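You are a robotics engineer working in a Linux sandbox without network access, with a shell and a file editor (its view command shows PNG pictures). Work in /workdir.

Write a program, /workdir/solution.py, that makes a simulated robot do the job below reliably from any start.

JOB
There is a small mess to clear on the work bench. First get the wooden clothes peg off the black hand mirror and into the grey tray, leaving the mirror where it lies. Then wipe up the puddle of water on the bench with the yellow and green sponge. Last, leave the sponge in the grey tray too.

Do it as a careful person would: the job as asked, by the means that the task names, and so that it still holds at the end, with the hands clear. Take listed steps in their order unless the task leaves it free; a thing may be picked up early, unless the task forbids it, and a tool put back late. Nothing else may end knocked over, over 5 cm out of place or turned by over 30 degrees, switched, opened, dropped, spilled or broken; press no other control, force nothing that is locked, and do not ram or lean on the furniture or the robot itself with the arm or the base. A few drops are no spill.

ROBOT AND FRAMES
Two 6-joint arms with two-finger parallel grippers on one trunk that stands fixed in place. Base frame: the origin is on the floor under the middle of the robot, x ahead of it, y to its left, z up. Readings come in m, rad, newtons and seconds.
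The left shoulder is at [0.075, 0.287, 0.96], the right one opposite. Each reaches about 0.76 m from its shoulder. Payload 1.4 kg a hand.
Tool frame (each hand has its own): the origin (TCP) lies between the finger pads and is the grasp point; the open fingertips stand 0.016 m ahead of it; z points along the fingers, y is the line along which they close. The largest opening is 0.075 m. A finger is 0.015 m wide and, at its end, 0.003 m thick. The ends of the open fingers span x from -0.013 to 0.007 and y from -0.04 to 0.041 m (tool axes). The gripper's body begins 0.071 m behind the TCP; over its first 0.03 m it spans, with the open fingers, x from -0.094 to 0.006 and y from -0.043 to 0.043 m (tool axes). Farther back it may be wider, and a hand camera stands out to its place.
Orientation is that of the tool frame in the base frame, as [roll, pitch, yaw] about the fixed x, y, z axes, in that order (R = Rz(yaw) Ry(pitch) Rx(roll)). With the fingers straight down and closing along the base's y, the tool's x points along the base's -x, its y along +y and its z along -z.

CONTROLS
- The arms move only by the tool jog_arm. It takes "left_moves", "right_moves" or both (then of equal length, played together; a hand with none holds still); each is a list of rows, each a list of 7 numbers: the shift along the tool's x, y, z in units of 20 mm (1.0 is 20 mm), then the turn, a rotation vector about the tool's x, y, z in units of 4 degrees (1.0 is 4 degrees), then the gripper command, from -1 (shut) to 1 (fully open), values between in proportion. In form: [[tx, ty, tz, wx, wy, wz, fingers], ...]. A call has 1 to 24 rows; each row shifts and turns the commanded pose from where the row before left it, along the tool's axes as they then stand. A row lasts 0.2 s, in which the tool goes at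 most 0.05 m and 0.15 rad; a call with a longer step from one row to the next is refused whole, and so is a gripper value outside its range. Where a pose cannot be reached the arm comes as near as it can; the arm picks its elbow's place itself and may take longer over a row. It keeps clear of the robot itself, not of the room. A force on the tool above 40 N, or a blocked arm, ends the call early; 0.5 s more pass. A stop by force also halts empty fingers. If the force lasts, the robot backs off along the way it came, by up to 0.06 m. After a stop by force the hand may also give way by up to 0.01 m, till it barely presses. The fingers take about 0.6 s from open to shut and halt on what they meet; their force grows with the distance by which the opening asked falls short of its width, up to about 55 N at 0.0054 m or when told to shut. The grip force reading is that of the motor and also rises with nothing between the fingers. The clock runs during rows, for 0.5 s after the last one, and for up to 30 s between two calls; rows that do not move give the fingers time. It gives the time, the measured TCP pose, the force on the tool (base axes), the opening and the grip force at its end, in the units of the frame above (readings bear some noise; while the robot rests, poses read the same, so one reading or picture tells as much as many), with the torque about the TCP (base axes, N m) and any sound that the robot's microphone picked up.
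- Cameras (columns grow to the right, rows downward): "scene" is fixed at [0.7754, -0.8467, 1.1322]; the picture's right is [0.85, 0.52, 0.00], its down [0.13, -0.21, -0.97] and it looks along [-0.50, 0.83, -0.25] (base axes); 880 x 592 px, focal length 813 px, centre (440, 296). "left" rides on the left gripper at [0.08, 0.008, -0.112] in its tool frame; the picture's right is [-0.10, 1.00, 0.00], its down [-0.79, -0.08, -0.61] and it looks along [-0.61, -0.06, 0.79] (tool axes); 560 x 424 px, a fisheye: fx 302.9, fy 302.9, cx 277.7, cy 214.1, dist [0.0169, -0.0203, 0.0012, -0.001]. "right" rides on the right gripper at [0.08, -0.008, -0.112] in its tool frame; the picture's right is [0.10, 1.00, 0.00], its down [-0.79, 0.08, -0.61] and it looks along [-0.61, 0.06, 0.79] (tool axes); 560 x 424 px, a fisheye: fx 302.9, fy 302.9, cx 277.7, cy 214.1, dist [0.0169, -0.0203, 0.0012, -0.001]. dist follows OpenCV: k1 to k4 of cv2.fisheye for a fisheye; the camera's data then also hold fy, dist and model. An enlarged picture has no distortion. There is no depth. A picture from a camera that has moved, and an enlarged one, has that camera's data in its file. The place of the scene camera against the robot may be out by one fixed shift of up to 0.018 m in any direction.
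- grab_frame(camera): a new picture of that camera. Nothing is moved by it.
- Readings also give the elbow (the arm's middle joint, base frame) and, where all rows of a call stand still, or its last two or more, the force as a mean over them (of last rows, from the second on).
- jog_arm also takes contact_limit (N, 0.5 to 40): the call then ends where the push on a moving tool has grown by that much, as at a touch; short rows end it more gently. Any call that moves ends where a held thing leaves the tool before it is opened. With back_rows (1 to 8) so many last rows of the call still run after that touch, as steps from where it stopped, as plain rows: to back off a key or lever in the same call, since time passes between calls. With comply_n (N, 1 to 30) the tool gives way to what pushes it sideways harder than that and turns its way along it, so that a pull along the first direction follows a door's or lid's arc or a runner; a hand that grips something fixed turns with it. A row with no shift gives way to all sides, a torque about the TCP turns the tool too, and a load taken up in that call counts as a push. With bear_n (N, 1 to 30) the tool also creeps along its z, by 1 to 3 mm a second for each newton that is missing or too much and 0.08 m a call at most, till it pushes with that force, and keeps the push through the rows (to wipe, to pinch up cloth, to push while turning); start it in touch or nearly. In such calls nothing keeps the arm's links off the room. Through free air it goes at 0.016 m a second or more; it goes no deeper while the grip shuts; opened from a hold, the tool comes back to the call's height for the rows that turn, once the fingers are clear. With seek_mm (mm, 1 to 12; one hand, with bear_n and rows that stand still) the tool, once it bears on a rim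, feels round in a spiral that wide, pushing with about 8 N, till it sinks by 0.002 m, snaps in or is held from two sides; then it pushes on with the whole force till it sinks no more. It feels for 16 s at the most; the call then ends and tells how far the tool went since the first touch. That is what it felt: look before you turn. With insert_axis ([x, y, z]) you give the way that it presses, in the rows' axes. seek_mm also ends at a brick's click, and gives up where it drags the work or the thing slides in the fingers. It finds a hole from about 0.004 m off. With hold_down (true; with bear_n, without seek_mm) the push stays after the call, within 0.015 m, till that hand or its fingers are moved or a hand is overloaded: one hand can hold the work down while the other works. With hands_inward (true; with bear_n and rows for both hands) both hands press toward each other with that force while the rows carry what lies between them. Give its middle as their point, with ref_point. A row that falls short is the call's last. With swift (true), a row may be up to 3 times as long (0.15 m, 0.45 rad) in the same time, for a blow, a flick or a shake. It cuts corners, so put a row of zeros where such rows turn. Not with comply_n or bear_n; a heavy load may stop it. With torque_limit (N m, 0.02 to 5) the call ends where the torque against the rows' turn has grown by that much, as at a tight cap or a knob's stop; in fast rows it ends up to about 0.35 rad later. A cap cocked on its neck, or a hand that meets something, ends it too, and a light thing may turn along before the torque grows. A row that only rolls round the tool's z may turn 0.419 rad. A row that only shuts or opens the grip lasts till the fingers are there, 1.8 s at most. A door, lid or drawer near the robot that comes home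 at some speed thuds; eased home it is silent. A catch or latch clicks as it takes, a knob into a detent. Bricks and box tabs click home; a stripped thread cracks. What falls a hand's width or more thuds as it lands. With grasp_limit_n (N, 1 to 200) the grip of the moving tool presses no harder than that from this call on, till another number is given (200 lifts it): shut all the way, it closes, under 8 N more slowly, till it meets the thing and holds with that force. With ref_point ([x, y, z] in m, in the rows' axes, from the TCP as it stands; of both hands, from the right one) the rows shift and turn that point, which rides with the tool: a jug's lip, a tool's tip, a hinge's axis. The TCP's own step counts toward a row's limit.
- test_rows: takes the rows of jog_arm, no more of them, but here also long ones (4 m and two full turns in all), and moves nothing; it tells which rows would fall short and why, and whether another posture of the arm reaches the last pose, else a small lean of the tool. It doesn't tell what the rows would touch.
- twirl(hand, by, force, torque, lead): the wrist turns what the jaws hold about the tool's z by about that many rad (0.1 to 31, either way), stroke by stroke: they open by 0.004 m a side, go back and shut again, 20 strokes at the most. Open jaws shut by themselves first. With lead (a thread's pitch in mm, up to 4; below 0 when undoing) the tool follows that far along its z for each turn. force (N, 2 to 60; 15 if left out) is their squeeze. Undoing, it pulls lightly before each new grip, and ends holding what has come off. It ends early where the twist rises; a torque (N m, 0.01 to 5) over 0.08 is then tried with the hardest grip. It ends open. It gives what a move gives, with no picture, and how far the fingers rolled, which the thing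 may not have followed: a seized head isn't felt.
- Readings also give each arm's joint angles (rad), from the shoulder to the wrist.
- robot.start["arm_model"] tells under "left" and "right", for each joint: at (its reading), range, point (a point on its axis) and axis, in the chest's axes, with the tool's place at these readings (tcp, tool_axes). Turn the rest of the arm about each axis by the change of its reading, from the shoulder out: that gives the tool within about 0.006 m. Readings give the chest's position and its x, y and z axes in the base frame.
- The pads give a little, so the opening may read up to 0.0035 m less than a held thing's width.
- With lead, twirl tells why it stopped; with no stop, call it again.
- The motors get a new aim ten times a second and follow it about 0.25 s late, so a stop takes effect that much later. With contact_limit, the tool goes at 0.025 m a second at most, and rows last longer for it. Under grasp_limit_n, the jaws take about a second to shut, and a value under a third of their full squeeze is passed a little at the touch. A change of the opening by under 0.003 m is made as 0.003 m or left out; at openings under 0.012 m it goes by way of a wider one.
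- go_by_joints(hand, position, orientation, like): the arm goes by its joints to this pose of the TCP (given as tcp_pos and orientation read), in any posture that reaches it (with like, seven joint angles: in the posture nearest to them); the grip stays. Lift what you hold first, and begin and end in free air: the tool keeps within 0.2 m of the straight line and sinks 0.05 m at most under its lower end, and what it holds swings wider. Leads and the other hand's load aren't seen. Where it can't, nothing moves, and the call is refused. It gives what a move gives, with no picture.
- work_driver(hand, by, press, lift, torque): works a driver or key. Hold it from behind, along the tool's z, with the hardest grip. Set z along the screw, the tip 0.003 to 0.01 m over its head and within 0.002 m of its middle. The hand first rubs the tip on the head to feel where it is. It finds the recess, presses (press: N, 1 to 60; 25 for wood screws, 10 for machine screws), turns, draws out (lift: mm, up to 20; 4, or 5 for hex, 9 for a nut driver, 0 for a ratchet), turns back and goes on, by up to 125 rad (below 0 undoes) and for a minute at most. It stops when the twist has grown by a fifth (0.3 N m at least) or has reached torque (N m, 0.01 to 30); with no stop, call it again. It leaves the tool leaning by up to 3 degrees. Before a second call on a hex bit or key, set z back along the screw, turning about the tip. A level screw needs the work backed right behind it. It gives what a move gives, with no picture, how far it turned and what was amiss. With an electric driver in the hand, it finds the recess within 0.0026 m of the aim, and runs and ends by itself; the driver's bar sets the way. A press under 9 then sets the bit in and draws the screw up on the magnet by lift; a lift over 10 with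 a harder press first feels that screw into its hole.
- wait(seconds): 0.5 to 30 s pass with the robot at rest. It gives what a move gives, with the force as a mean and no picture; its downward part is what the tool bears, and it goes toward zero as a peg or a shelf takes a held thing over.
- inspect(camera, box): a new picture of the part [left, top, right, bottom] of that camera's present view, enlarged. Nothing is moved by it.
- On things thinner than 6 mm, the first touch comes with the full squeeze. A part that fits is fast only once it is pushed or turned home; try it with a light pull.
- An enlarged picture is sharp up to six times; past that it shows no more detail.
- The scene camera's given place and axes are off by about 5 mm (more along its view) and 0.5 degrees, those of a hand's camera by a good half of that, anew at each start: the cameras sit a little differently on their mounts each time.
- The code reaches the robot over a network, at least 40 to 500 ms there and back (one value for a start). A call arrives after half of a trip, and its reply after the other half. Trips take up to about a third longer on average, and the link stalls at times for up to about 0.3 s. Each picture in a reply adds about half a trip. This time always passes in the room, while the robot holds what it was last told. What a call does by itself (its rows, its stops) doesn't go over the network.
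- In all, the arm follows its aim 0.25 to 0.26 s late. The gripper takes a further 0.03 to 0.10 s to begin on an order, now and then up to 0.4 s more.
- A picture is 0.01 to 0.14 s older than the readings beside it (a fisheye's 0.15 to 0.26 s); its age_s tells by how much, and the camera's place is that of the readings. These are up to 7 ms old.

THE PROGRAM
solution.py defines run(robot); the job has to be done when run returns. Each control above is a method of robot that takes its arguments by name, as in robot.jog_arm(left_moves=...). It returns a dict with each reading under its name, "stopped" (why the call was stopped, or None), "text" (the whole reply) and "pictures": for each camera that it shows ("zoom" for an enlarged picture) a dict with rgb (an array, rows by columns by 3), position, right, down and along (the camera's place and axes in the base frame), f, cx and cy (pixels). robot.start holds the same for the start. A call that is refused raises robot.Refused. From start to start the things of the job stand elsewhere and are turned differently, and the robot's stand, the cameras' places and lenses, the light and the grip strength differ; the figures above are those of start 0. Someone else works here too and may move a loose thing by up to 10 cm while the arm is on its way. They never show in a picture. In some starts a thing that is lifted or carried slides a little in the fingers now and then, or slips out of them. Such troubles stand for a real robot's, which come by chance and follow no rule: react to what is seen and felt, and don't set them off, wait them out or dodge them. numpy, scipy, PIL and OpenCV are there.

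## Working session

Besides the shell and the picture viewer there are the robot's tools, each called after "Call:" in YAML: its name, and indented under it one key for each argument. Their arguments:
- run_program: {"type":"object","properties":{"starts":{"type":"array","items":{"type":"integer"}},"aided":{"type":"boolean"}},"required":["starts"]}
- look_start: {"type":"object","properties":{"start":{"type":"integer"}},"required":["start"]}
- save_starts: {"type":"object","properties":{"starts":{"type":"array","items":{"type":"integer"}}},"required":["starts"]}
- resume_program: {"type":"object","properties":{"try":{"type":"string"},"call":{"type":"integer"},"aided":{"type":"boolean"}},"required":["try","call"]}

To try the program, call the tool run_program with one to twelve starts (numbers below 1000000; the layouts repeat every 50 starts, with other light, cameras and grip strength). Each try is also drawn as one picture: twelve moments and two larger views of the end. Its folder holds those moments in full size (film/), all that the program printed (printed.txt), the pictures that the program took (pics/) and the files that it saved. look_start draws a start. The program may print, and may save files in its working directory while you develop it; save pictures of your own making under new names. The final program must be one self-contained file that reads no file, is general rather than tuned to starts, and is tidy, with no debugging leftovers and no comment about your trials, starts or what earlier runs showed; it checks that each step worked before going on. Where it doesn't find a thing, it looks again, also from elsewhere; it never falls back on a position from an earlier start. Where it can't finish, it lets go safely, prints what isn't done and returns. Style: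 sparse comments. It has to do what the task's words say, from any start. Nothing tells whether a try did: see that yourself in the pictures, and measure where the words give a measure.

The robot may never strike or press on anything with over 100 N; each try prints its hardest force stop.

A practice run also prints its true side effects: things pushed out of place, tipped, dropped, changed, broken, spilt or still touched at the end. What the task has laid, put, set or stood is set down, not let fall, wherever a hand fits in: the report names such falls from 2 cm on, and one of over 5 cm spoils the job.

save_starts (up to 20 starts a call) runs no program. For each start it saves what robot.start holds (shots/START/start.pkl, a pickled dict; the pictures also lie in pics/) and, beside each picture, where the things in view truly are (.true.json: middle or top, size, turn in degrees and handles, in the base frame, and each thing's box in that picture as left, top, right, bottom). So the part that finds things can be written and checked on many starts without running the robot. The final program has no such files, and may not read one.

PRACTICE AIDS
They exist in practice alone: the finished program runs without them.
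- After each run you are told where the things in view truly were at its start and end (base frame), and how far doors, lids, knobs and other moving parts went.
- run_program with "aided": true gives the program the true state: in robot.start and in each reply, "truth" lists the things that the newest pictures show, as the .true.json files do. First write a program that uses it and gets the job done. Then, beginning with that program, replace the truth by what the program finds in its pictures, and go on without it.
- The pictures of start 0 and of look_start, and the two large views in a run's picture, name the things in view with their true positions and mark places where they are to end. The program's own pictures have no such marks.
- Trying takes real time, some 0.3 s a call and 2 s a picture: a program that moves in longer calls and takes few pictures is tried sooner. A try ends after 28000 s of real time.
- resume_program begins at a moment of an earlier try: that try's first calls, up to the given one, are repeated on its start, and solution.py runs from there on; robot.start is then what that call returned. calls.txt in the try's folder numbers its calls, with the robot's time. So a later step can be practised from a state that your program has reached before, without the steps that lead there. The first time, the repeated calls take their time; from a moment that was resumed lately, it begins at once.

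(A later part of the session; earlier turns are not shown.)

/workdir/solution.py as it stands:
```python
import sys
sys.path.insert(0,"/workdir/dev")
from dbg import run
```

```bash
cd /workdir; cat src/c_map.py src/d_plan.py
```

```text
def find_bottle(world, views):
    """Where the spray bottle stands in the tray: busy from every side, with a white head."""
    spots = grid(np.arange(-0.12, 0.12, 0.004), np.arange(-0.096, 0.096, 0.004))
    spots = spots[TRAY.distance(spots) < -0.03]
    scores = []
    for view, tray in views:
        light, warm, cool = view.tints(0.8)
        shade = np.log(light + 0.04)
        busy = np.hypot(*np.gradient(shade)) + np.maximum(-warm - 0.04, 0).clip(0, 0.08)
        busy = ramp(cv2.GaussianBlur(busy, (0, 0), 2.0), 0.015, 0.05)
        white = ramp(cool, 0.01, 0.045) * ramp(warm, -0.08, -0.04) * ramp(light, 0.4, 0.6)
        feet = to_world(tray, spots)[:, None]
        ray = feet - view.camera[0][:2]
        side = vec(-ray[..., 1], ray[..., 0]) / norm(ray)[..., None]
        parts = []
        for image, widths, heights in ((busy, (-0.018, 0, 0.018), np.arange(0.006, 0.1, 0.012)),
                                       (white, (-0.007, 0, 0.007), np.arange(0.16, 0.205, 0.008))):
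            across, z = grid(widths, heights).T
            values = view.sample(image, at_height(feet + across[:, None] * side, BENCH + z))
            parts.append(np.nan_to_num(values, nan=0.4).mean(1))
        scores.append(parts[0] + 0.5 * parts[1])
    score = np.mean(scores, 0)
    best = score > score.max() - 0.04
    return spots[best].mean(0), score.max() - np.median(score)


CELL = 0.002
CELLS = grid(*(np.arange(*span, CELL) for span in WORK_AREA))
CELL_ROWS = len(np.arange(*WORK_AREA[0], CELL))


def bare_bench(world, view, held):
    """A picture mask of what isn't covered by one of the known things."""
    mask = view.hidden.copy()
    for name in set(SLABS) & world.known - set(held):
        for part in world.corners(name):
            margin = 0.003 * view.f / norm(part.mean(0) - view.camera[0])
            view.cover(mask, part, int(2.5 + margin))
    return mask == 0


def tint_map(world, view, held, blur):
    """Brightness and tints of each bare cell of the bench; NaN where it can't be seen."""
    bare = bare_bench(world, view, held)
    points = at_height(CELLS, BENCH)
    maps = np.array([view.sample(np.where(bare, image, np.nan), points) for image in view.tints(blur)])
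    maps[:, to_local(world["front"], CELLS)[:, 0] < 0.01] = np.nan
    return maps


def wetness(maps):
    """Near 1 on water, which takes a little red out of the bench's colour in light and shade alike."""
    light, warm, cool = maps
    return ramp(warm, -0.008, -0.03) * ramp(warm, -0.1, -0.07) * ramp(cool, -0.03, 0.0) * ramp(light, 0.2, 0.3)


def patches(mask, least_area):
    """The cells of each connected patch, largest first."""
    mask = cv2.morphologyEx(np.uint8(mask).reshape(CELL_ROWS, -1), cv2.MORPH_OPEN, np.ones((2, 2)))
    count, labels = cv2.connectedComponents(mask)
    found = [CELLS[labels.ravel() == i] for i in range(1, count)]
    return sorted((p for p in found if len(p) * CELL ** 2 > least_area), key=len, reverse=True)


def find_puddle(world, maps):
    """Cells that look wet in at least two views and dry in hardly any."""
    wet = np.array([wetness(m) for m in maps])
    count = np.isfinite(wet).sum(0)
    mask = (np.nansum(wet, 0) > 0.5 * count) & ((wet > 0.4).sum(0) >= np.minimum(count, 2).clip(1))
    found = patches(mask & (CELLS[:, 1] < world["tray"][1]), 0.4e-4)
    if not found or len(found[0]) * CELL ** 2 < 5e-4:
        return CELLS[:0]
    return np.vstack([p for p in found if norm(p.mean(0) - found[0].mean(0)) < 0.07])


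def water_left(maps, area, spill, before):
    """The wet cells of this area, and the share of the spill's place that was in view."""
    wet = wetness(maps)
    inside = cKDTree(area).query(CELLS, distance_upper_bound=CELL)[0] < CELL / 2
    index = cKDTree(CELLS)
    unseen = before[np.isnan(wet[index.query(before)[1]])]
    left = np.vstack([unseen, *patches(inside & (wet > 0.6), 0.25e-4)])
    return left, np.isfinite(wet[index.query(spill)[1]]).mean()


# ---------------------------------------------------------------- planning

# tip: fingertips above the thing's underside; depth: place of contact beyond the TCP;
# descent: stations on the way down, with their tolerance along, across and up in mm.
Hold = namedtuple("Hold", "opening tip depth force gaps pitches backs easy_pitch descent")
HOLDS = {
    "peg": Hold(0.036, 0.003, 0.013, 15, (0.006, 0.019), (-10, 0, 10, 18, 26, 34, 42), (0.0,), 12,
                [(1, (8, 3, 4)), (0, (7, 3, 1.8))]),
    "sponge": Hold(OPEN, 0.010, 0.0, 10, (0.015, 0.068), (-10, 0, 10, 20, 28, 35, 42), (0.0, 0.014), 22,
                   [(1.3, (6, 2, 5)), (0.95, (6, 1.3, 3)), (0.5, (6, 2, 4)), (0, (7, 3, 3))]),
}
Grip = namedtuple("Grip", "name side pitch back")
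IMPOSSIBLE = 100
RELAY = 4
CARRY = 0.042
SQUEEZED = 0.045
DRAG_GAP = 0.036
HEADINGS = rad(np.arange(-180, 180, 15))


def grip_pose(grip, poses, floor, roll=0.0):
    """The tool's pose when it grips a thing that lies at these poses."""
    hold, width = HOLDS[grip.name], SLABS[grip.name][0].width
    height = (hold.tip + 0.016 * np.cos(grip.pitch) + 0.006 * np.abs(np.sin(grip.pitch))
              + 0.2 * width * np.abs(np.sin(roll)))
    back = grip.back + hold.depth * np.sin(grip.pitch)
    aside = 0.013 * np.sin(roll)[..., None] * flat(poses[..., 2] + np.pi / 2)
    p = at_height(poses, floor + height) - back * flat(poses[..., 2]) - aside
    return p, attitude(poses[..., 2], grip.pitch, roll)


def load_points(grip):
    """The underside of the held thing, in the tool frame."""
    p, R = grip_pose(grip, np.zeros(3), 0.0)
    slab = SLABS[grip.name][0]
    return (at_height(slab.outline(slab.width / 2)[0], 0.0) - p) @ R


def outward(side, p):
    offset = (p - arm_base(side)) * (1, 1, 0)
    return offset / norm(offset)[..., None]


def raised(side, p, rise):
    """Higher up, and nearer the shoulder to stay within reach."""
    return p + rise * (UP - 0.4 * outward(side, p))


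def way_out(side, p, R):
    """The step up per unit of height that keeps open fingers beside what lies between them."""
    along = np.cross(UP, R[..., 0])
    along = np.cross(along / norm(along)[..., None], UP)
    return UP - 0.7 * along * dot(along, outward(side, p))[..., None]


def entry(grip, p, R, share=1.0):
    """Where the open fingers stand just above the thing."""
    rise = SLABS[grip.name][0].height - HOLDS[grip.name].tip + 0.008
    return p + share * rise * way_out(grip.side, p, R)


def bottle_gap(world, centres, radii):
    off, z = norm(centres[..., :2] - world.bottle), centres[..., 2] - BENCH
    gaps = [np.hypot(np.maximum(off - r, 0), np.maximum(np.maximum(foot - z, z - top), 0))
            + 0.3 * np.minimum(off - r, 0) * (z < top) for r, foot, top in BOTTLE]
    return (np.minimum(*gaps) - radii).min(-1)


def low_gaps(world, centres, radii, skip):
    """How far each sphere stays from the flat things on the bench."""
    gaps = np.full(centres.shape[:-1], 1.0)
    low = centres[..., 2] - radii < BENCH + 0.07
    points, nearest = centres[low], gaps[low]
    for name in set(SLABS) & world.known - set(skip):
        across = world.distance(name, points)
        if name == "tray":
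            across = np.abs(across + TRAY_WALL / 2) - TRAY_WALL / 2
        top = world.floor(name, world[name]) + SLABS[name][0].height
        nearest = np.minimum(nearest, np.maximum(across, points[:, 2] - top))
    gaps[low] = nearest
    return gaps - radii


def beyond(amount):
    """A cost that marks a limit as broken and keeps growing past it."""
    return np.where(amount > 0, IMPOSSIBLE * (1 + 50 * amount), 0)


def arm_strain(world, side, p, R):
    arm = posture(side, *world.reading(side, p, R))
    slack = np.minimum(arm.joints - LIMITS[:, 0], LIMITS[:, 1] - arm.joints).min(-1)
    return (3 * ramp(arm.stretch, 0.485, FULL_STRETCH) ** 2 + beyond(arm.stretch - FULL_STRETCH)
            + 2 * ramp(slack, 0.25, 0.04) ** 2 + beyond((0.04 - slack) / 10))


def room_strain(world, side, p, R, gap, skip):
    centres, radii = arm_balls(p, R, posture(side, p, R), gap)
    gaps = low_gaps(world, centres, radii, skip)
    tips = gaps[..., :2].min(-1)
    rest = np.minimum(gaps, centres[..., 2] - radii - BENCH - TRAY_FLOOR)[..., 2:].min(-1)
    cost = (2 * ramp(tips, 0.012, 0) ** 2 + 15 * ramp(tips, -0.001, -0.01)
            + 3 * ramp(rest, 0.018, 0) ** 2 + beyond(-rest))
    if world.bottle_spot is not None:
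        tall = bottle_gap(world, centres, radii)
        cost = cost + 8 * ramp(tall, 0.055, 0.012) ** 2 + beyond(0.012 - tall)
    return cost


def strain(world, grip, R, places, gap=None):
    """The cost of the worst of these tool positions."""
    cost = np.max([arm_strain(world, grip.side, p, R) for p in places], 0)
    ok, gap = cost < IMPOSSIBLE, gap or HOLDS[grip.name].opening
    if ok.any():
        cost[ok] += np.max([room_strain(world, grip.side, p[ok], R[ok], gap, [grip.name]) for p in places], 0)
    return cost


def rest_strain(world, grip, poses, gap=None):
    p, R = grip_pose(grip, poses, world.floor(grip.name, poses))
    return strain(world, grip, R, [p, raised(grip.side, p, CARRY + 0.01)], gap)


def grip_cost(grip):
    lean = np.degrees(grip.pitch) - HOLDS[grip.name].easy_pitch
    return (lean / (12 if lean > 0 else 25)) ** 2 + 60 * grip.back


def pick_options(world, grip):
    """The cheapest way to take the thing where it lies: cost, its pose by heading, roll."""
    turn, roll = grid([0, np.pi], rad([-12, -8, -4, 0, 4, 8, 12])).T
    poses = world[grip.name] + vec(0.0, 0.0, turn)
    p, R = grip_pose(grip, poses, world.floor(grip.name, poses), roll)
    above = entry(grip, p, R)
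    cost = strain(world, grip, R, [p, above, raised(grip.side, above, 0.03)])
    cost += (roll * SLABS[grip.name][0].height / 0.0017) ** 2
    best = cost.argmin()
    return cost[best], poses[best], roll[best]


def free_room(world, points, names):
    """How near these outlines (..., k, 2) come to the named things and the bottle."""
    gaps = [world.distance(name, points) for name in names if name in world.known]
    return np.min(gaps + [norm(points - world.bottle) - BOTTLE[0][0]], 0).min(-1)


def tray_spots(world, name):
    local = grid(np.arange(-0.1, 0.101, 0.0125), np.arange(-0.075, 0.076, 0.0125))
    places = to_world(world["tray"], local)
    poses = np.vstack([vec(*places.T, world["tray"][2] + h) for h in HEADINGS])
    points = to_world(poses, SLABS[name][0].outline(0.02)[0])
    wall = -world.distance("tray", points).max(-1) - TRAY_WALL
    others = set(LOOSE) - {name}
    room = free_room(world, points, others)
    for other in others & world.known:
        room = np.minimum(room, norm(poses[:, :2] - world[other][:2]) - 0.035)
    cost = (3 * ramp(wall, 0.02, 0.002) ** 2 + 3 * ramp(room, 0.03, 0.008) ** 2
            + 3 * ramp(to_local(world["front"], poses)[:, 0], 0.08, 0.02)
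            + 4 * norm(poses[:, :2] - world["tray"][:2]))
    if name == "peg" and world.sponge_spot is not None:
        kept = SPONGE.distance(to_local(world.sponge_spot, points)).min(-1)
        cost += 4 * ramp(kept, 0.035, 0.012) ** 2 + 30 * ramp(kept, 0.012, -0.03)
    keep = (wall > 0.002) & (room > 0.008) & (norm(poses[:, :2] - world.bottle) > 0.04)
    return poses[keep], cost[keep]


def marks_cost(marks, name, poses):
    """The cost of laying the thing on or near these marked points of the bench."""
    if not len(marks):
        return np.zeros(len(poses))
    points = to_world(poses, np.vstack([SLABS[name][0].outline(0.02)[0], [0, 0]]))
    room = cKDTree(marks).query(points, distance_upper_bound=0.04)[0].min(-1)
    return 3 * ramp(room, 0.03, 0.01) ** 2 + IMPOSSIBLE * (room < 0.01)


def bench_cost(world, name, poses):
    points = to_world(poses, SLABS[name][0].outline(0.02)[0])
    room = np.minimum(free_room(world, points, set(SLABS) - {name}),
                      to_local(world["front"], points)[..., 0].min(-1) - 0.012)
    return 4 * ramp(room, 0.035, 0.012) ** 2 + beyond(0.012 - room) + marks_cost(world.clutter, name, poses)


def bench_spots(world, name):
    places = grid(world["front"][0] + np.arange(0.04, 0.29, 0.015),
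                  np.arange(world["mirror"][1] - 0.15, world["tray"][1], 0.02))
    poses = np.vstack([vec(*places.T, h) for h in HEADINGS])
    cost = bench_cost(world, name, poses)
    return poses[cost < IMPOSSIBLE], cost[cost < IMPOSSIBLE]


def strokes(water, heading, course, bias):
    """A path for the sponge's middle, from beside the water to and fro across it, and its outermost poses."""
    frame = np.array([0.0, 0.0, heading + course])
    local = to_local(frame, water)
    half = np.roll([SPONGE.length, SPONGE.width], int(abs(np.sin(course)) > 0.5)) / 2
    extent = np.ptp(local, axis=0) / 2
    spread = np.maximum(extent + 0.015 - half, (0.028, 0.005))
    middle = local.min(0) + extent + bias * (spread + half - extent - (0.015, 0.006))
    lanes = np.linspace(-1, 1, int(np.ceil(2 * spread[1] / half[1])) + 1)
    turns = [(end * (-1) ** i, lane) for i, lane in enumerate([*lanes, *lanes[::-1]]) for end in (-1, 1)]
    path = middle + spread * np.array(turns)
    path[0, 0] = min(path[0, 0], local[:, 0].min() - half[0] - 0.003)
    keys = np.vstack([path[0], middle + spread * grid((-1, 1), (-1, 1))])
    return [vec(*to_world(frame, points).T, heading) for points in (path, keys)]


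def wipe_options(world):
    """Paths that cover the water, their costs, and their outermost poses."""
    kinds = grid(HEADINGS, rad([0, 90, 180, 270]), (-1, 0, 1), (-1, 0, 1))
    paths, keys = zip(*(strokes(world.water, heading, course, np.array(bias)) for heading, course, *bias in kinds))
    keys = np.array(keys)
    points = to_world(keys, SPONGE.outline(0.012)[0])
    room = free_room(world, points, ("tray", "mirror", "peg")).min(-1)
    front = to_local(world["front"], points)[..., 0].min((1, 2))
    cost = (4 * ramp(room, 0.025, 0.003) ** 2 + 20 * ramp(room, 0.003, -0.012) + beyond(-0.012 - room)
            + 2 * ramp(front, 0.01, -0.03) + 2 * np.abs(kinds[:, 2:]).sum(1))
    keep = np.flatnonzero(cost < min(cost.min() + 15, IMPOSSIBLE))
    return [paths[i] for i in keep], cost[keep], keys[keep]


def best_wipe(world, grip, options):
    paths, cost, keys = options
    if not paths:
        return IMPOSSIBLE, None
    cost = cost + rest_strain(world, grip, keys, SQUEEZED).max(1)
    return cost.min(), paths[cost.argmin()]


def detour(world, side, a, b):
    """The cost of carrying a thing from a to b if the arm has to swing past the bottle."""
    base = arm_base(side)[:2]
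    ray = world.bottle - base
    frame = np.r_[base, np.arctan2(ray[1], ray[0])]
    a, b = to_local(frame, a), to_local(frame, b)
    reach = np.maximum(norm(a), norm(b)) - norm(ray)
    return 9 * (a[..., 1] * b[..., 1] < 0) * ramp(reach, -0.09, -0.03)


def best_spot(world, grip, spots, source):
    poses, cost = spots
    if not len(poses):
        return IMPOSSIBLE, None
    cost = cost + rest_strain(world, grip, poses) + detour(world, grip.side, source, poses)
    return cost.min(), poses[cost.argmin()]


def drag_poses(grip, pose, spots):
    """Tool poses with both fingertips on the sponge's top, before and after it slides to the spots."""
    pull = at_height(spots - pose, 0.0)
    touch = at_height(pose, BENCH + SPONGE.height) - 0.01 * pull / norm(pull)[..., None]
    ahead, turn = outward(grip.side, touch), spots[..., 2] - pose[2]
    heading = np.arctan2(ahead[..., 1], ahead[..., 0])
    attitudes = [attitude(heading + share * turn, grip.pitch) for share in (-0.4, 0.6)]
    return [(point - R @ FINGERTIPS.mean(0), R) for point, R in zip((touch, touch + pull), attitudes)]


def drag_plans(world, onward):
    """Ways to slide the sponge to where it is easier to grip; `onward` gives the cost from there."""
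    pose, shifts = world["sponge"], np.arange(-0.075, 0.08, 0.015)
    moves = grid(shifts, shifts, rad(np.arange(-45, 46, 15)))
    moves = moves[np.abs(norm(moves[:, :2]) - 0.048) < 0.035]
    passed = to_world(pose + np.multiply.outer((0, 0.33, 0.67), moves), SPONGE.outline(0.02)[0])
    room = free_room(world, passed, ("tray", "mirror", "peg"))
    spots = pose + moves
    cost = (bench_cost(world, "sponge", spots) + marks_cost(world.water, "sponge", spots)
            + beyond(np.minimum(room[0], 0.006) - room.min(0)) + 8 * norm(moves * (1, 1, 0.06)))
    spots, cost = spots[cost < IMPOSSIBLE], cost[cost < IMPOSSIBLE]
    if not len(spots):
        return
    cost += onward(spots)
    for side, pitch in product(SIGN, rad([20, 33, 45])):
        grip = Grip("sponge", side, pitch, 0.0)
        total = cost + np.max([strain(world, grip, R, [p, raised(side, p, 0.035)], DRAG_GAP)
                               for p, R in drag_poses(grip, pose, spots)], 0)
        yield Plan(total.min(), "drag", grip, False, spots[total.argmin()])


# The kinds are "tray", "bench" and "drag". With `wipe`, the water comes before the spot.
Plan = namedtuple("Plan", "cost kind grip wipe spot")


def plan(world, name, relays, held=None):
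    """The best grip and what to do with it, looking ahead to one change of grip."""
    hold, relay = HOLDS[name], RELAY * (1 + relays)
    grips = [Grip(name, side, rad(pitch), back) for side, pitch, back in product(SIGN, hold.pitches, hold.backs)]
    first = {held: 0} if held else {g: pick_options(world, g)[0] + grip_cost(g) for g in grips}
    first = {g: cost for g, cost in first.items() if cost < IMPOSSIBLE}
    wet = name == "sponge" and len(world.water) > 0
    source = world.water.mean(0) if wet else world[name]
    spots, wipes = tray_spots(world, name), wet and wipe_options(world)
    stow = {g: best_spot(world, g, spots, source) for g in grips}
    wipe = {g: best_wipe(world, g, wipes)[0] + grip_cost(g) / 2 if wet else 0 for g in grips}
    least = min(stow[g][0] + grip_cost(g) for g in grips)
    finish = {g: wipe[g] + min(stow[g][0], least + relay + 4) for g in grips}

    def onward(poses, rest):
        either = np.stack([poses, poses + (0, 0, np.pi)])
        costs = [rest_strain(world, g, either).min(0) + grip_cost(g) + rest[g]
                 for g in grips if rest[g] < IMPOSSIBLE]
        return np.min(costs + [np.full(len(poses), IMPOSSIBLE)], 0)

    plans = [Plan(IMPOSSIBLE, *[None] * 4)]
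    plans += [Plan(cost + wipe[g] + stow[g][0], "tray", g, wet, stow[g][1]) for g, cost in first.items()]
    if name == "sponge" and not held:
        plans += [p._replace(cost=p.cost + relay / 2) for p in drag_plans(world, partial(onward, rest=finish))]
    poses, room = bench_spots(world, name)
    if first and len(poses) and min(p.cost for p in plans) > min(first.values()) + least + relay:
        ways = [(False, marks_cost(world.water, name, poses) + onward(poses, finish))]
        if wet:
            ways.append((True, 2 + onward(poses, {g: stow[g][0] for g in grips})))
        for g, cost in first.items():
            cost = cost + relay + room + rest_strain(world, g, poses) + detour(world, g.side, world[name], poses)
            plans += [Plan((cost + rest).min() + wiped * wipe[g], "bench", g, wiped, poses[(cost + rest).argmin()])
                      for wiped, rest in ways]
    best = min(plans, key=lambda p: p.cost)
    return best if best.kind else None


def sponge_spot(world):
    """Where the sponge will go in the tray, so that the peg can leave it room."""
    world = deepcopy(world)
    for relays in range(4):
        best = plan(world, "sponge", relays)
        if best is None or best.kind == "tray":
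            return best and best.spot
        world.set("sponge", best.spot)
        if best.wipe:
            world.water = world.water[:0]


def passage_cost(world, side, p, R, gap, grip, other):
    """The cost of passing through these poses. A load is best low and over the bench."""
    centres, radii = arm_balls(p, R, posture(side, p, R), gap)
    apart = cKDTree(other[0]).query(centres[:, ::2], distance_upper_bound=0.16)[0]
    apart = np.min(apart - radii[::2] - 0.04, -1).clip(-1, 1)
    cost = (5 * ramp(apart, 0.07, 0.01) ** 2 + beyond(0.01 - apart) + 20 * ramp(p[:, 0], 0.26, 0.2)
            + room_strain(world, side, p, R, gap, [grip.name] if grip else []))
    centres, radii = centres[:, :2], radii[:2]
    if grip:
        centres, radii = p[:, None] + load_points(grip) @ np.swapaxes(R, -1, -2), np.zeros(1)
        tall = bottle_gap(world, centres, radii)
        inside = np.maximum(to_local(world["front"], p)[:, 0], -world.distance("tray", p))
        cost += (8 * ramp(tall, 0.045, 0.008) ** 2 + beyond(0.008 - tall) + 15 * ramp(inside, 0.05, -0.03)
                 + 12 * np.maximum(centres[..., 2].min(-1) - BENCH - CARRY, 0))
    low = low_gaps(world, centres, radii, [grip.name] if grip else [])
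    low = np.minimum(low, centres[..., 2] - BENCH - 0.01).min(-1)
    return cost + 6 * ramp(low, 0.022 if grip else 0.04, 0.004) ** 2 + beyond(0.002 - low)


def cheapest_path(cost, start, goal):
    """Flat indices of the cheapest path between two nodes of a lattice of costs."""
    index = np.arange(cost.size).reshape(cost.shape)
    a, b = (np.concatenate([np.delete(index, end, axis).ravel() for axis in range(cost.ndim)])
            for end in (0, -1))
    graph = coo_matrix((cost.flat[a] + cost.flat[b] + 1, (a, b)), (cost.size, cost.size))
    before = dijkstra(graph, False, goal, True)[1]
    path = [start]
    while path[-1] != goal:
        path.append(before[path[-1]])
    return path


def route(world, side, start, goal, gap, grip, other):
    """Tool poses from start to goal, bent round what is in the way."""
    first, last = (posture(side, *world.reading(side, *pose)).joints for pose in (start, goal))
    steps = 1 + int(max(norm(goal[0] - start[0]) / 0.025, np.abs(last - first).max() / 0.15))

    def poses(nodes):
        along, out, up, yaw, pitch = nodes.T[..., None]
        p, R = world.true(side, *tool_pose(side, first + along / steps * (last - first)))
        p[:, 2:] = start[0][2] + along / steps * (goal[0][2] - start[0][2])
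        ahead = outward(side, p)
        return (p + 0.025 * (out * ahead + up * UP),
                turned(0.25 * pitch * np.cross(ahead, UP)) @ turned(0.25 * yaw * UP) @ R)

    def costs(nodes):
        p, R = poses(nodes)
        cost = arm_strain(world, side, p, R) + np.abs(nodes) @ (0, 0.02, 0.02, 0.05, 0.3)
        ok = (cost < IMPOSSIBLE) | ~nodes[:, 1:].any(1)
        cost[ok] += passage_cost(world, side, p[ok], R[ok], gap, grip, other)
        return np.where(ok, cost, 20 * cost)

    path = grid(np.arange(steps + 1.0), [0], [0], [0], [0])
    cost = costs(path)
    if (cost > np.linspace(cost[0], cost[-1], steps + 1) + 0.3).any():
        axes = np.arange(steps + 1.0), np.arange(-8, 4), np.arange(10), np.arange(-6, 7), (0, 1)
        nodes = grid(*axes)
        ends = np.flatnonzero(~nodes[:, 1:].any(1))[[0, -1]]
        path = nodes[cheapest_path(costs(nodes).reshape([len(a) for a in axes]), *ends)]
        cost = costs(path)
        for _ in range(12):
            smooth = (path[:-2] + 2 * path[1:-1] + path[2:]) / 4
            fine = costs(smooth) < cost[1:-1] + 0.4
            path[1:-1][fine] = smooth[fine]
    if cost.max() > max(IMPOSSIBLE, cost[0] + 10, cost[-1] + 10):
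        raise Trouble("no clear way for the arm")
    return list(zip(*poses(path)))[1:-1] + [goal]
```

```bash
cd /workdir; cat src/e_act.py | head -420
```

```text
# ---------------------------------------------------------------- acting

# Poses to look from (x, y, z, yaw in degrees); the last of each hand is where it waits.
VIEWPOINTS = {"left": [(0.33, 0.10, 1.07, 0), (0.31, 0.38, 1.07, -15)],
              "right": [(0.33, -0.12, 1.07, 10), (0.31, -0.36, 1.07, 35)]}


def viewpoint(side, index):
    *p, yaw = VIEWPOINTS[side][index]
    return np.array(p), attitude(rad(yaw), rad(28))


class Hand:
    def __init__(self, side):
        self.side = side
        self.command, self.grip, self.lag = 1.0, None, np.zeros(6)
        self.mount_error, self.white = np.zeros(3), None
        self.open_views, self.looked_from = [], None

    def read(self, reply):
        self.p = np.array(reply[f"{self.side}_tcp_pos"])
        self.R = Rotation.from_euler("xyz", reply[f"{self.side}_orientation"]).as_matrix()
        self.gap, self.force = reply[f"{self.side}_finger_gap"], reply[f"{self.side}_finger_force"]

    def arm(self):
        return posture(self.side, self.p, self.R)

    def holds(self, name):
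        least, most = HOLDS[name].gaps
        return least < self.gap < most and self.force > 0.3 * HOLDS[name].force

    def calibrate(self, view):
        if len(self.open_views) < 5 and self.gap > OPEN - 0.001:
            view.mount = view.mount - self.mount_error
            self.open_views.append(view)
            error = mount_error(self.open_views)
            if error is not None and norm(error) < 0.012:
                self.mount_error = error
            view.mount = view.mount + self.mount_error


class Job:
    def __init__(self, robot):
        self.robot, self.world = robot, World()
        self.hands = {side: Hand(side) for side in SIGN}
        self.relays = dict.fromkeys(LOOSE, 0)
        self.deeper = dict.fromkeys(LOOSE, 0.0)
        self.spill = None
        self.read(robot.start)
        for side, hand in self.hands.items():
            hand.calibrate(View(robot.start["pictures"][side], hand))

    def read(self, reply):
        for hand in self.hands.values():
            hand.read(reply)
        return reply

    def pose(self, hand):
        return self.world.true(hand.side, hand.p, hand.R)

    def balls(self, hand):
        p, R = self.pose(hand)
        return arm_balls(p, R, posture(hand.side, p, R), hand.gap)

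    def held(self):
        return [hand.grip.name for hand in self.hands.values() if hand.grip]

    # -- moving

    def jog(self, hand, rows, **options):
        rows = [[*map(float, row), hand.command] for row in rows]
        for i in range(0, len(rows), 24):
            try:
                reply = self.read(self.robot.jog_arm(**{f"{hand.side}_moves": rows[i:i + 24]}, **options))
            except self.robot.Refused as refusal:
                raise Trouble(f"a move was refused: {refusal}") from refusal
            self.follow_load(hand)
            if reply["stopped"]:
                hand.lag = np.zeros(6)
                raise Trouble(f"the {hand.side} arm stopped: {reply['stopped']}")

    def follow_load(self, hand):
        if hand.grip:
            name, (p, R) = hand.grip.name, self.pose(hand)
            ahead = np.cross(R[:, 1], UP)
            self.world.set(name, np.r_[(p + hand.grip.back * ahead)[:2], np.arctan2(ahead[1], ahead[0])])
            if not hand.holds(name):
                hand.grip = None
                raise Trouble(f"the {name} slipped out of the fingers")

    def settle(self, hand):
        for _ in range(4):
            before = hand.p
            self.read(self.robot.wait(seconds=0.5))
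            if norm(hand.p - before) < 0.0008:
                break
        self.follow_load(hand)

    def follow(self, hand, poses, step):
        """Go through these poses in rows of at most `step`, easing in and out."""
        ps, Rs = zip((hand.p, hand.R), *(self.world.reading(hand.side, *pose) for pose in poses))
        ps, Rs = np.array(ps), Rotation.from_matrix(np.array(Rs))
        turns = (Rs[:-1].inv() * Rs[1:]).magnitude()
        run = np.r_[0, np.cumsum(np.maximum(norm(np.diff(ps, axis=0)) / step, turns / 0.1) + 1e-6)]
        t = np.linspace(0, 1, int(np.ceil(1.2 * run[-1])) + 2)
        at = np.clip(run[-1] * (t - 0.2 * np.sin(2 * np.pi * t) / (2 * np.pi)), 0, run[-1])
        arm = posture(hand.side, vec(*(np.interp(at, run, c) for c in ps.T)), Slerp(run, Rs)(at).as_matrix())
        lags = [hand.lag]
        for change, play in zip(np.diff(arm.joints, axis=0), joint_play(arm)[1:]):
            lags.append(np.clip(lags[-1] + 12 * change, -play, play))
        aims = arm.joints + lags
        ps, Rs = tool_pose(hand.side, aims)
        back = np.swapaxes(Rs[:-1], 1, 2)
        hand.lag = lags[-1]
        self.jog(hand, np.c_[dot(back, np.diff(ps, axis=0)[:, None]) / 0.02, turn_of(back @ Rs[1:]) / rad(4)])
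        self.settle(hand)
        hand.lag = (hand.lag + np.clip(aims[-1] - hand.arm().joints, -play, play)) / 2

    def miss(self, hand, p, R, tolerance):
        """Above 1 if the hand is off by more than the tolerance: one, or along, across and up."""
        now = self.pose(hand)
        across = np.cross(R[:, 0], UP) / norm(R[:2, 0])
        off = (p - now[0]) @ vec(np.cross(across, UP), across, UP) / tolerance
        return max(np.abs(off).max(), 0.1 * norm(turn_of(R @ now[1].T)) / np.max(tolerance))

    def reach(self, hand, p, R, tolerance, tries=3):
        """Go straight to a pose, making up for what the soft joints fall short."""
        for _ in range(tries):
            if self.miss(hand, p, R, tolerance) > 1:
                self.follow(hand, [(p, R)], 0.01)

    def travel(self, hand, p, R):
        if self.miss(hand, p, R, 0.02) > 1:
            way = route(self.world, hand.side, self.pose(hand), (p, R), hand.gap, hand.grip,
                        self.balls(self.hands[OTHER[hand.side]]))
            self.follow(hand, way, 0.02 if hand.grip else 0.03)
        self.reach(hand, p, R, 0.008, 2)

    def rise(self, hand, height):
        p, R = self.pose(hand)
        self.reach(hand, raised(hand.side, p, height), R, 0.006, 2)

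    def withdraw(self, hand, name):
        """Open and leave the thing's sides without brushing them."""
        self.open(hand, HOLDS[name].opening)
        p, R = self.pose(hand)
        height = self.world.floor(name, self.world[name]) + SLABS[name][0].height + 0.024 - p[2]
        if height > 0:
            self.reach(hand, p + height * way_out(hand.side, p, R), R, 0.006, 2)
        self.rise(hand, 0.035)

    def park(self, hand):
        self.travel(hand, *self.world.true(hand.side, *viewpoint(hand.side, -1)))
        self.open(hand, OPEN)

    def open(self, hand, gap):
        command = 2 * gap / OPEN - 1
        hand.grip = None
        if abs(command - hand.command) > 0.05:
            hand.command = command
            self.jog(hand, np.zeros((2, 6)))

    # -- looking

    def view_of(self, picture, hand):
        world, view = self.world, View(picture, hand)
        view.camera = view.camera_for(world[hand.side])
        view.hide_gripper(hand.gap)
        centres, radii = self.balls(self.hands[OTHER[hand.side]])
        view.hide_balls(centres, radii + 0.012)
        if world.bottle_spot is not None:
            view.hide_balls(*world.bottle_balls())
        for holder in self.hands.values():
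            if holder.grip:
                name, (p, R) = holder.grip.name, self.pose(holder)
                floor = p[2] + (load_points(holder.grip) @ R[2]).mean()
                for part in world.corners(name, world[name], floor):
                    view.cover(view.hidden, part, int(0.012 * view.f / norm(p - view.camera[0])))
        if hand.white is None:
            hand.white = view.bench_colour()
        view.develop(hand.white)
        return view

    def look(self, hand):
        joints = hand.arm().joints
        moved = 0 if hand.looked_from is None else min(norm(joints - hand.looked_from), 1.5)
        hand.looked_from = joints
        self.world.loosen(hand.side, 0.0005 + 0.008 * moved, 0.003 + 0.025 * moved)
        picture = self.robot.grab_frame(camera=hand.side)["pictures"][hand.side]
        hand.calibrate(View(picture, hand))
        view = self.view_of(picture, hand)
        view.seen = self.world.observe(view, self.held())
        return view

    def tour(self, enough=lambda seen: False):
        """Look from the viewpoints until what was seen is enough; both hands end where they wait."""
        views, seen = [], set()
        for side, index in product(SIGN, (0, 1)):
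            hand = self.hands[side]
            self.travel(hand, *self.world.true(side, *viewpoint(side, index)))
            views.append(self.look(hand))
            views[-1].tray = self.world["tray"]
            seen |= views[-1].seen
            if index and enough(seen):
                break
        return views, seen

    def survey(self):
        """Find everything, before the hands come down anywhere."""
        world = self.world
        for hand in self.hands.values():
            self.follow(hand, [(vec(*hand.p[:2], 1.07), attitude(0.0, rad(20)))], 0.03)
        for _ in range(3):
            views, seen = self.tour()
            if world.known < set(MODELS):
                continue
            world.pin("mirror")
            world.bottle_spot, clearness = find_bottle(world, [(v, v.tray) for v in views if "tray" in v.seen])
            for view in views:
                view.hide_balls(*world.bottle_balls())
            maps = np.array([tint_map(world, view, (), 1.5) for view in views])
            world.water = self.spill = find_puddle(world, maps)
            coloured = np.abs(maps[:, 1]) > 0.1
            world.clutter = CELLS[coloured.any(0) & (coloured | np.isnan(maps[:, 1])).all(0)][::5]
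            if clearness > 0.25 and len(world.water):
                world.sponge_spot = sponge_spot(world)
                return
        raise Trouble("not everything was found on the bench")

    def check_water(self, hand):
        """Look closely where the puddle was; what can't be seen keeps its old state."""
        world, view = self.world, self.look(hand)
        area = CELLS[cKDTree(self.spill).query(CELLS, distance_upper_bound=0.03)[0] < 0.03]
        pixels = view.pixels(at_height(area, BENCH))
        middle, half = (pixels.min(0) + pixels.max(0)) / 2, max(np.ptp(pixels, axis=0).max() / 2, 36)
        box = np.r_[middle - half, middle + half].clip(0, np.tile(view.hidden.shape[::-1], 2))
        if (box[2:] - box[:2]).min() < 20:
            return 0.0
        zoom = self.robot.inspect(camera=hand.side, box=[int(v) for v in box])["pictures"]["zoom"]
        zoom = self.view_of(zoom, hand)
        maps = tint_map(world, zoom, self.held(), 0.002 * zoom.f / norm(zoom.camera[0] - vec(*area.mean(0), BENCH)))
        world.water, share = water_left(maps, area, self.spill, world.water)
        return share

    # -- steps of the job

    def aim(self, hand, name, target, tolerance):
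        """Bring the hand to a pose that goes by the thing's place, checking it in the picture."""
        for _ in range(4):
            before = self.world[name]
            self.reach(hand, *target(), tolerance)
            if name not in self.look(hand).seen or norm((self.world[name] - before)[:2]) > 0.02:
                raise Trouble(f"the {name} isn't where it was")
            if self.miss(hand, *target(), tolerance) < 1.2:
                return
        if self.miss(hand, *target(), tolerance) > 2:
            raise Trouble(f"the hand doesn't get to the {name}")

    def come_to(self, hand, name, p, R):
        """Travel to a pose above the thing and look; tells whether it still lies as it did."""
        before = self.world[name]
        self.park(self.hands[OTHER[hand.side]])
        self.travel(hand, p, R)
        if name not in self.look(hand).seen:
            raise Trouble(f"the {name} isn't where it was")
        change = self.world[name] - before
        return norm(change[:2]) < 0.025 and abs(change[2]) < 0.25

    def drag(self, hand, step):
        """Slide the sponge along the bench with both fingertips on its top."""
        def target(height, index=0):
            p, R = drag_poses(step.grip, self.world["sponge"], step.spot)[index]
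            return raised(hand.side, p, height - 0.01) + 0.01 * UP if height > 0.01 else p + height * UP, R

        if self.come_to(hand, "sponge", *target(0.035)):
            self.open(hand, DRAG_GAP)
            self.aim(hand, "sponge", partial(target, 0.01), 0.004)
            self.follow(hand, [target(-0.012), target(-0.012, 1), target(0.008, 1), target(0.035, 1)], 0.006)
            self.world.set("sponge", step.spot)
            self.relays["sponge"] += 0.5
            if "sponge" not in self.look(hand).seen:
                raise Trouble("the sponge doesn't show where it was slid to")

    def pick(self, hand, grip):
        world, name, hold = self.world, grip.name, HOLDS[grip.name]
        _, pose, roll = pick_options(world, grip)
        p, R = grip_pose(grip, pose, world.floor(name, pose), roll)
        if not self.come_to(hand, name, raised(hand.side, entry(grip, p, R), 0.03), R):
            return
        cost, now, roll = pick_options(world, grip)
        if cost >= IMPOSSIBLE or abs(wrap(now[2] - pose[2])) > 0.5:
            return

        def target(share):
            pose = world[name]
            pose[2] = now[2] + wrap(pose[2] - now[2], np.pi)
            p, R = grip_pose(grip, pose, world.floor(name, pose) - self.deeper[name], roll)
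            return entry(grip, p, R, share), R

        self.open(hand, hold.opening)
        try:
            for share, tolerance in hold.descent:
                self.aim(hand, name, partial(target, share), np.array(tolerance) / 1000)
            hand.command = -1.0
            self.jog(hand, np.zeros((1, 6)), grasp_limit_n=hold.force)
            self.settle(hand)
            if not hand.holds(name):
                self.deeper[name] += 0.002 if hand.gap < hold.gaps[0] else -0.002
                raise Trouble(f"the fingers didn't close on the {name}")
        except Trouble:
            self.withdraw(hand, name)
            raise
        hand.grip, self.deeper[name] = grip, 0.0
        p, R = self.pose(hand)
        lift = BENCH + CARRY - world.floor(name, world[name])
        self.reach(hand, raised(hand.side, p, lift), attitude(now[2], grip.pitch), 0.006, 2)

    def carry(self, hand, pose):
        """Bring the load above a pose; gives the tool's pose that sets it down there."""
        p, R = grip_pose(hand.grip, pose, self.world.floor(hand.grip.name, pose))
        self.travel(hand, raised(hand.side, p, CARRY), R)
        self.look(hand)
        self.reach(hand, raised(hand.side, p, 0.025), R, 0.003)
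        return p, R

    def wipe(self, hand):
        world = self.world
        cost, path = best_wipe(world, hand.grip, wipe_options(world))
        if cost >= IMPOSSIBLE:
            raise Trouble("the water is out of reach")
        p, R = self.carry(hand, path[0])
        self.reach(hand, p, R, 0.002, 2)
        points = grip_pose(hand.grip, path, BENCH)[0]
        press = (self.pose(hand)[0][2] - p[2] - 0.012) * UP
        clear = raised(hand.side, points[-1], CARRY)
        self.follow(hand, [(point, R) for point in (*(points + press), points[-1] + 0.01 * UP, clear)], 0.01)
        world.water = world.water[:0]

    def lower(self, hand, pose):
        """Set the load down from just above a pose, and let go."""
        name = hand.grip.name
        p, R = grip_pose(hand.grip, pose, self.world.floor(name, pose))
        self.reach(hand, p - 0.002 * UP, R, 0.003, 2)
        self.withdraw(hand, name)

    def put(self, hand, pose):
        name = hand.grip.name
        self.carry(hand, pose)
        if name == "sponge" and not len(self.world.water) and self.world.in_tray("sponge"):
            self.check_water(self.hands[OTHER[hand.side]])
            if len(self.world.water):
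                return self.rise(hand, CARRY - 0.025)
        self.lower(hand, pose)
        if name not in self.look(hand).seen:
            raise Trouble(f"the {name} doesn't show where it was put")

    def take(self, name):
        step = plan(self.world, name, self.relays[name])
        if step is None:
            raise Trouble(f"no grip on the {name} is within reach")
        if step.kind == "drag":
            self.drag(self.hands[step.grip.side], step)
        else:
            self.pick(self.hands[step.grip.side], step.grip)

    def deliver(self, hand):
        name = hand.grip.name
        step = plan(self.world, name, self.relays[name], hand.grip)
        if step is None:
            self.set_aside(hand)
            raise Trouble(f"the {name} couldn't be used with that grip")
        if step.wipe:
            self.wipe(hand)
        else:
            self.relays[name] += step.kind == "bench"
            self.put(hand, step.spot)

    def set_aside(self, hand):
        """Put the load on the nearest free spot of the bench."""
        world, name = self.world, hand.grip.name
        poses, cost = bench_spots(world, name)
        cost = cost + marks_cost(world.water, name, poses) + 20 * norm(poses[:, :2] - world[name][:2])
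        cost, spot = best_spot(world, hand.grip, (poses, cost), world[name])
        if cost >= IMPOSSIBLE:
            raise Trouble(f"there is no spot for the {name}")
        self.put(hand, spot)

    def undone(self):
        world = self.world
        steps = (("peg", "the peg isn't in the tray", not world.in_tray("peg")),
                 ("sponge", "the water isn't wiped up", len(world.water) > 0),
                 ("sponge", "the sponge isn't in the tray", not world.in_tray("sponge")))
        return [(name, text) for name, text, left in steps if left]

    def inspect_result(self):
        for hand in self.hands.values():
            self.park(hand)
        seen = set()
        for side, hand in self.hands.items():
            self.travel(hand, *self.world.true(side, *viewpoint(side, 0)))
            share = self.check_water(hand)
            seen |= self.look(hand).seen
            self.park(hand)
            seen |= self.look(hand).seen
            if share > 0.9 and seen >= set(LOOSE):
                return
        raise Trouble("the result can't be seen")

    def free(self, hand):
        """Take an empty hand up and away from whatever is near its fingers."""
        p, R = self.pose(hand)
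        if hand.grip is None and p[2] < BENCH + 0.08:
            self.open(hand, OPEN if hand.gap > 0.04 or hand.command < -0.5 else hand.gap)
            self.reach(hand, p + (BENCH + 0.06 - p[2]).clip(0) * way_out(hand.side, p, R), R, 0.006, 2)
            self.rise(hand, 0.03)

    def recover(self):
        """Free the empty hands and look at the bench again."""
        for hand in self.hands.values():
            self.free(hand)
```

```bash
cd /workdir; cat src/e_act.py | tail -n +421; cat dev/mk.sh; cat dev/sum.py
```

```text
        if not self.held():
            for hand in self.hands.values():
                self.park(hand)
            self.tour(lambda seen: seen >= set(SLABS))

    def work(self):
        self.survey()
        troubles, lost = 0, False
        for _ in range(60):
            try:
                if lost:
                    self.recover()
                    lost = False
                holder = next((hand for hand in self.hands.values() if hand.grip), None)
                if holder:
                    self.deliver(holder)
                elif self.undone():
                    self.take(self.undone()[0][0])
                else:
                    self.inspect_result()
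                    if not self.undone():
                        return
            except Trouble as trouble:
                print(f"{trouble}; looking again")
                troubles, lost = troubles + 1, True
                if troubles > 14:
                    raise
        raise Trouble("it took too many tries")

    def give_up(self):
        """Set down what is held and take the hands away."""
        for hand in self.hands.values():
            with suppress(Trouble):
                if hand.grip:
                    self.set_aside(hand)
            with suppress(Trouble):
                if hand.grip:
                    self.lower(hand, self.world[hand.grip.name])
            with suppress(Trouble):
                self.free(hand)
                self.park(hand)


def run(robot):
    job = Job(robot)
    try:
        job.work()
        print("Done: peg and sponge are in the tray, and the bench is dry.")
    except Trouble as trouble:
        print(f"Not finished, as {trouble}: " + ", ".join(text for _, text in job.undone()))
        job.give_up()
cd /workdir; cat src/*.py > dev/core.py; python3 -m pyflakes dev/core.py 2>/dev/null; python3 -c "import sys; sys.path.insert(0,'dev'); import core"
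if [ "$1" = final ]; then cp dev/core.py solution.py; else printf 'import sys\nsys.path.insert(0,"/workdir/dev")\nfrom dbg import run\n' > solution.py; fi
import sys,glob,re
for d in sorted(glob.glob(f'/workdir/runs/{sys.argv[1]}_start*'),key=lambda s:int(s.split('start')[1])):
    out=[];plan='';worst=0
    for l in open(d+'/log.txt'):
        t=l.split()
        if len(t)<2: continue
        if t[1]=='plan' and 'None' not in l:
            m=re.search(r'([\d.]+) (left|right) pitch (\S+) back (\S+) wipe (\w+) kind (\w+)',l); plan=f"{m[2][0]}{m[3]}{'b' if float(m[4]) else ''}"; fin=m[6]
        elif t[1]=='TAKE': out.append('|'+t[2][0].upper())
        elif t[1]=='WIPE': out.append('wipe:'+plan)
        elif t[1]=='PUT': out.append(fin+':'+plan)
        elif t[1]=='DRAG': out.append('drag:'+plan)
        elif t[1]=='MOVED': out.append(f'[{t[0]}s moved '+' '.join(t[2:]).replace('.','')+']')
        elif t[1]=='WATER': out.append('w'+t[2])
        elif t[1]=='STOPPED': out.append('STOP#'+t[2])
        elif t[1]=='PRINT' and 'Done' not in l: out.append(f'<{t[0]}s '+' '.join(t[2:]).replace('; looking again','')[:50]+'>')
        elif t[1]=='Traceback': out.append('CRASH')
        elif t[1]=='END': out.append(f'| {t[0]}s {t[3]}c {t[5]}l')
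    print(d.split('start')[1],' '.join(out))
```

```bash
cd /workdir; cat dev/dbg.py; cat dev/lg.sh; bash dev/mk.sh; ls; ls runs | tail -5
```

```text
"""development wrapper: logs to log.txt, saves overlays"""
import sys,time,traceback,pickle,os; sys.path.insert(0,'/workdir/dev')
import core; from core import *
np.set_printoptions(precision=3,suppress=True,linewidth=200)
def overlay(w,view,seen=None):
    im=view.rgb.copy(); im[view.hidden>0]=im[view.hidden>0]*.8+(0,0,35); im=im.clip(0,255).astype(np.uint8)
    for name in w.known:
        P,_=w.edge_points(view,name,w[name]); P=P[np.isfinite(P[:,2])]
        for u in view.pixels(P): cv2.circle(im,(int(u[0]),int(u[1])),1,(255,0,255) if seen is None or name in seen else (0,255,255),-1)
    if len(w.water):
        for u in view.pixels(at_height(w.water[::(9 if len(w.water)>200 else 1)],BENCH)): cv2.circle(im,(int(u[0]),int(u[1])),0,(0,0,255),-1)
    return im[::-1,::-1,::-1].copy()
def run(robot):
    LOG=open('log.txt','w',buffering=1); S=dict(n=0,clock=0,truth={},calls=0); L=lambda *a: print('%5.0f'%S['clock'],*a,file=LOG); os.makedirs('ov',exist_ok=True); summary=[]
    class Proxy:
        Refused=robot.Refused; start=robot.start
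        def __getattr__(s,k):
            def f(**kw):
                r=getattr(robot,k)(**kw); S['clock']=r.get('clock',S['clock']); S['calls']+=1
                for t in r.get('truth',[]) or []: S['truth'][t['name']]=t
                if r.get('stopped'): L('STOPPED',S['calls'],r['stopped'],r['text'][:300].replace('\n',' '))
                return r
            return f
    def wrapm(name,post=None,pre=None):
        f=getattr(Job,name); f=getattr(f,'orig',f)
        def g(self,*a,**k):
            if pre: pre(self,*a,**k)
            r=f(self,*a,**k)
            if post: post(self,r,*a,**k)
            return r
        g.orig=f; setattr(Job,name,g)
    def plook(j,v,hand):
        S['n']+=1; im=overlay(j.world,v,v.seen); cv2.putText(im,f"{S['n']} {hand.side} t{S['clock']:.0f}",(5,20),0,.7,(0,255,255),2); cv2.imwrite(f"ov/{S['n']:03d}.jpg",im)
        w=j.world; L(' look',S['n'],hand.side[0],' '.join(f'{n[0]}{v.fits[n]:.1f}' for n in MODELS if n in v.seen),'fix',np.round(w[hand.side][:3]*1000),np.round(np.degrees(w[hand.side][3:]),1),'tcp',j.pose(hand)[0],'sp',w['sponge'],'peg',w['peg'])
    wrapm('look',plook)
    fo=getattr(World.observe,'orig',World.observe)
    def obs(w,view,held):
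        old={n:w[n] for n in w.known}; r=fo(w,view,held)
        for n in r:
            if n in old and n!='front' and (norm((w[n]-old[n])[:2])>.022 or abs(w[n][2]-old[n][2])>.25) and S['n']>3: L('MOVED',n,np.round((w[n]-old[n])*(1000,1000,57.3)))
        return r
    obs.orig=fo; World.observe=obs
    def pfollow(j,r,hand,poses,step):
        p,R=j.pose(hand); L('   move',hand.side[0],len(poses),p,'err',np.round((p-poses[-1][0])*1000,1),'%.1f'%np.degrees(norm(turn_of(R@poses[-1][1].T))),'gap %.4f %.1fN'%(hand.gap,hand.force),'D %.3f'%posture(hand.side,hand.p,hand.R).stretch,'#',S['calls'])
    wrapm('follow',pfollow)
    for n in ('take','drag','put','wipe','recover','inspect_result','park'):
        wrapm(n,None,lambda j,*a,n=n:L(n.upper(),*[getattr(x,'side',x) for x in a[:2] if not isinstance(x,Plan)],'#',S['calls']))
    wrapm('survey',lambda j,r:L('survey water',len(j.world.water),j.world.water.mean(0),np.ptp(j.world.water,axis=0),'bottle',j.world.bottle,'mount',[h.mount_error*1000 for h in j.hands.values()]))
    wrapm('check_water',lambda j,r,h:L('WATER',len(j.world.water),'share %.2f'%r))
    def patch(name,post):
        f=getattr(core,name); f=getattr(f,'orig',f)
        def g(*a,**k):
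            r=f(*a,**k); post(r,*a,**k); return r
        g.orig=f; setattr(core,name,g)
    patch('plan',lambda P,w,name,relays,held=None:L('  plan',name,'held' if held else '',P and '%.1f %s pitch %.0f back %.3f wipe %s kind %s %s'%(P.cost,P.grip.side,np.degrees(P.grip.pitch),P.grip.back,P.wipe,P.kind,P.spot)))
    def pw(r,maps,area,spill,before):
        wet=np.nan_to_num(wetness(maps),nan=.3).reshape(CELL_ROWS,-1); a=np.nan_to_num(maps[1]).reshape(CELL_ROWS,-1)
        i0,j0=((area.min(0)-CELLS[0])/CELL).astype(int); i1,j1=((area.max(0)-CELLS[0])/CELL).astype(int)
        cv2.imwrite(f"ov/{S['n']:03d}w.jpg",cv2.resize(np.hstack([wet[i0:i1,j0:j1][::-1,::-1]*255,(128+a[i0:i1,j0:j1][::-1,::-1]*2500).clip(0,255)]).astype(np.uint8),None,fx=4,fy=4,interpolation=cv2.INTER_NEAREST))
    patch('water_left',pw)
    core.print=lambda *a:(L('PRINT',*a),print(*[str(x)[:110] for x in a]))
    try: core.run(Proxy())
    except Exception: L(traceback.format_exc()); print(traceback.format_exc()[-500:])
    L('END calls',S['calls'],'looks',S['n'])
# usage: lg.sh RUN t0 t1
case $1 in *_*) d=/workdir/runs/$1;; *) d=$(ls -d /workdir/runs/*_start$1 | tail -1);; esac
awk -v a=$2 -v b=$3 '$1>=a && $1<=b' $d/log.txt | sed -E 's/ +/ /g; s/\[ /[/g; s/ \]/]/g; s/0\.([0-9]{3})/.\1/g; s/([0-9])\.( |\])/\1\2/g' | if [ "$4" = s ]; then sed -E 's/ peg \[.*//; s/ tcp \[[^]]*\]//'; elif [ "$4" = p ]; then sed -E 's/ sp \[[^]]*\]//; s/ tcp \[[^]]*\]//'; else cat; fi
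dev
pics
runs
shots
solution.py
src
start0
tmp
011_start7
011_start8
011_start9
012_start6
012_start79
```

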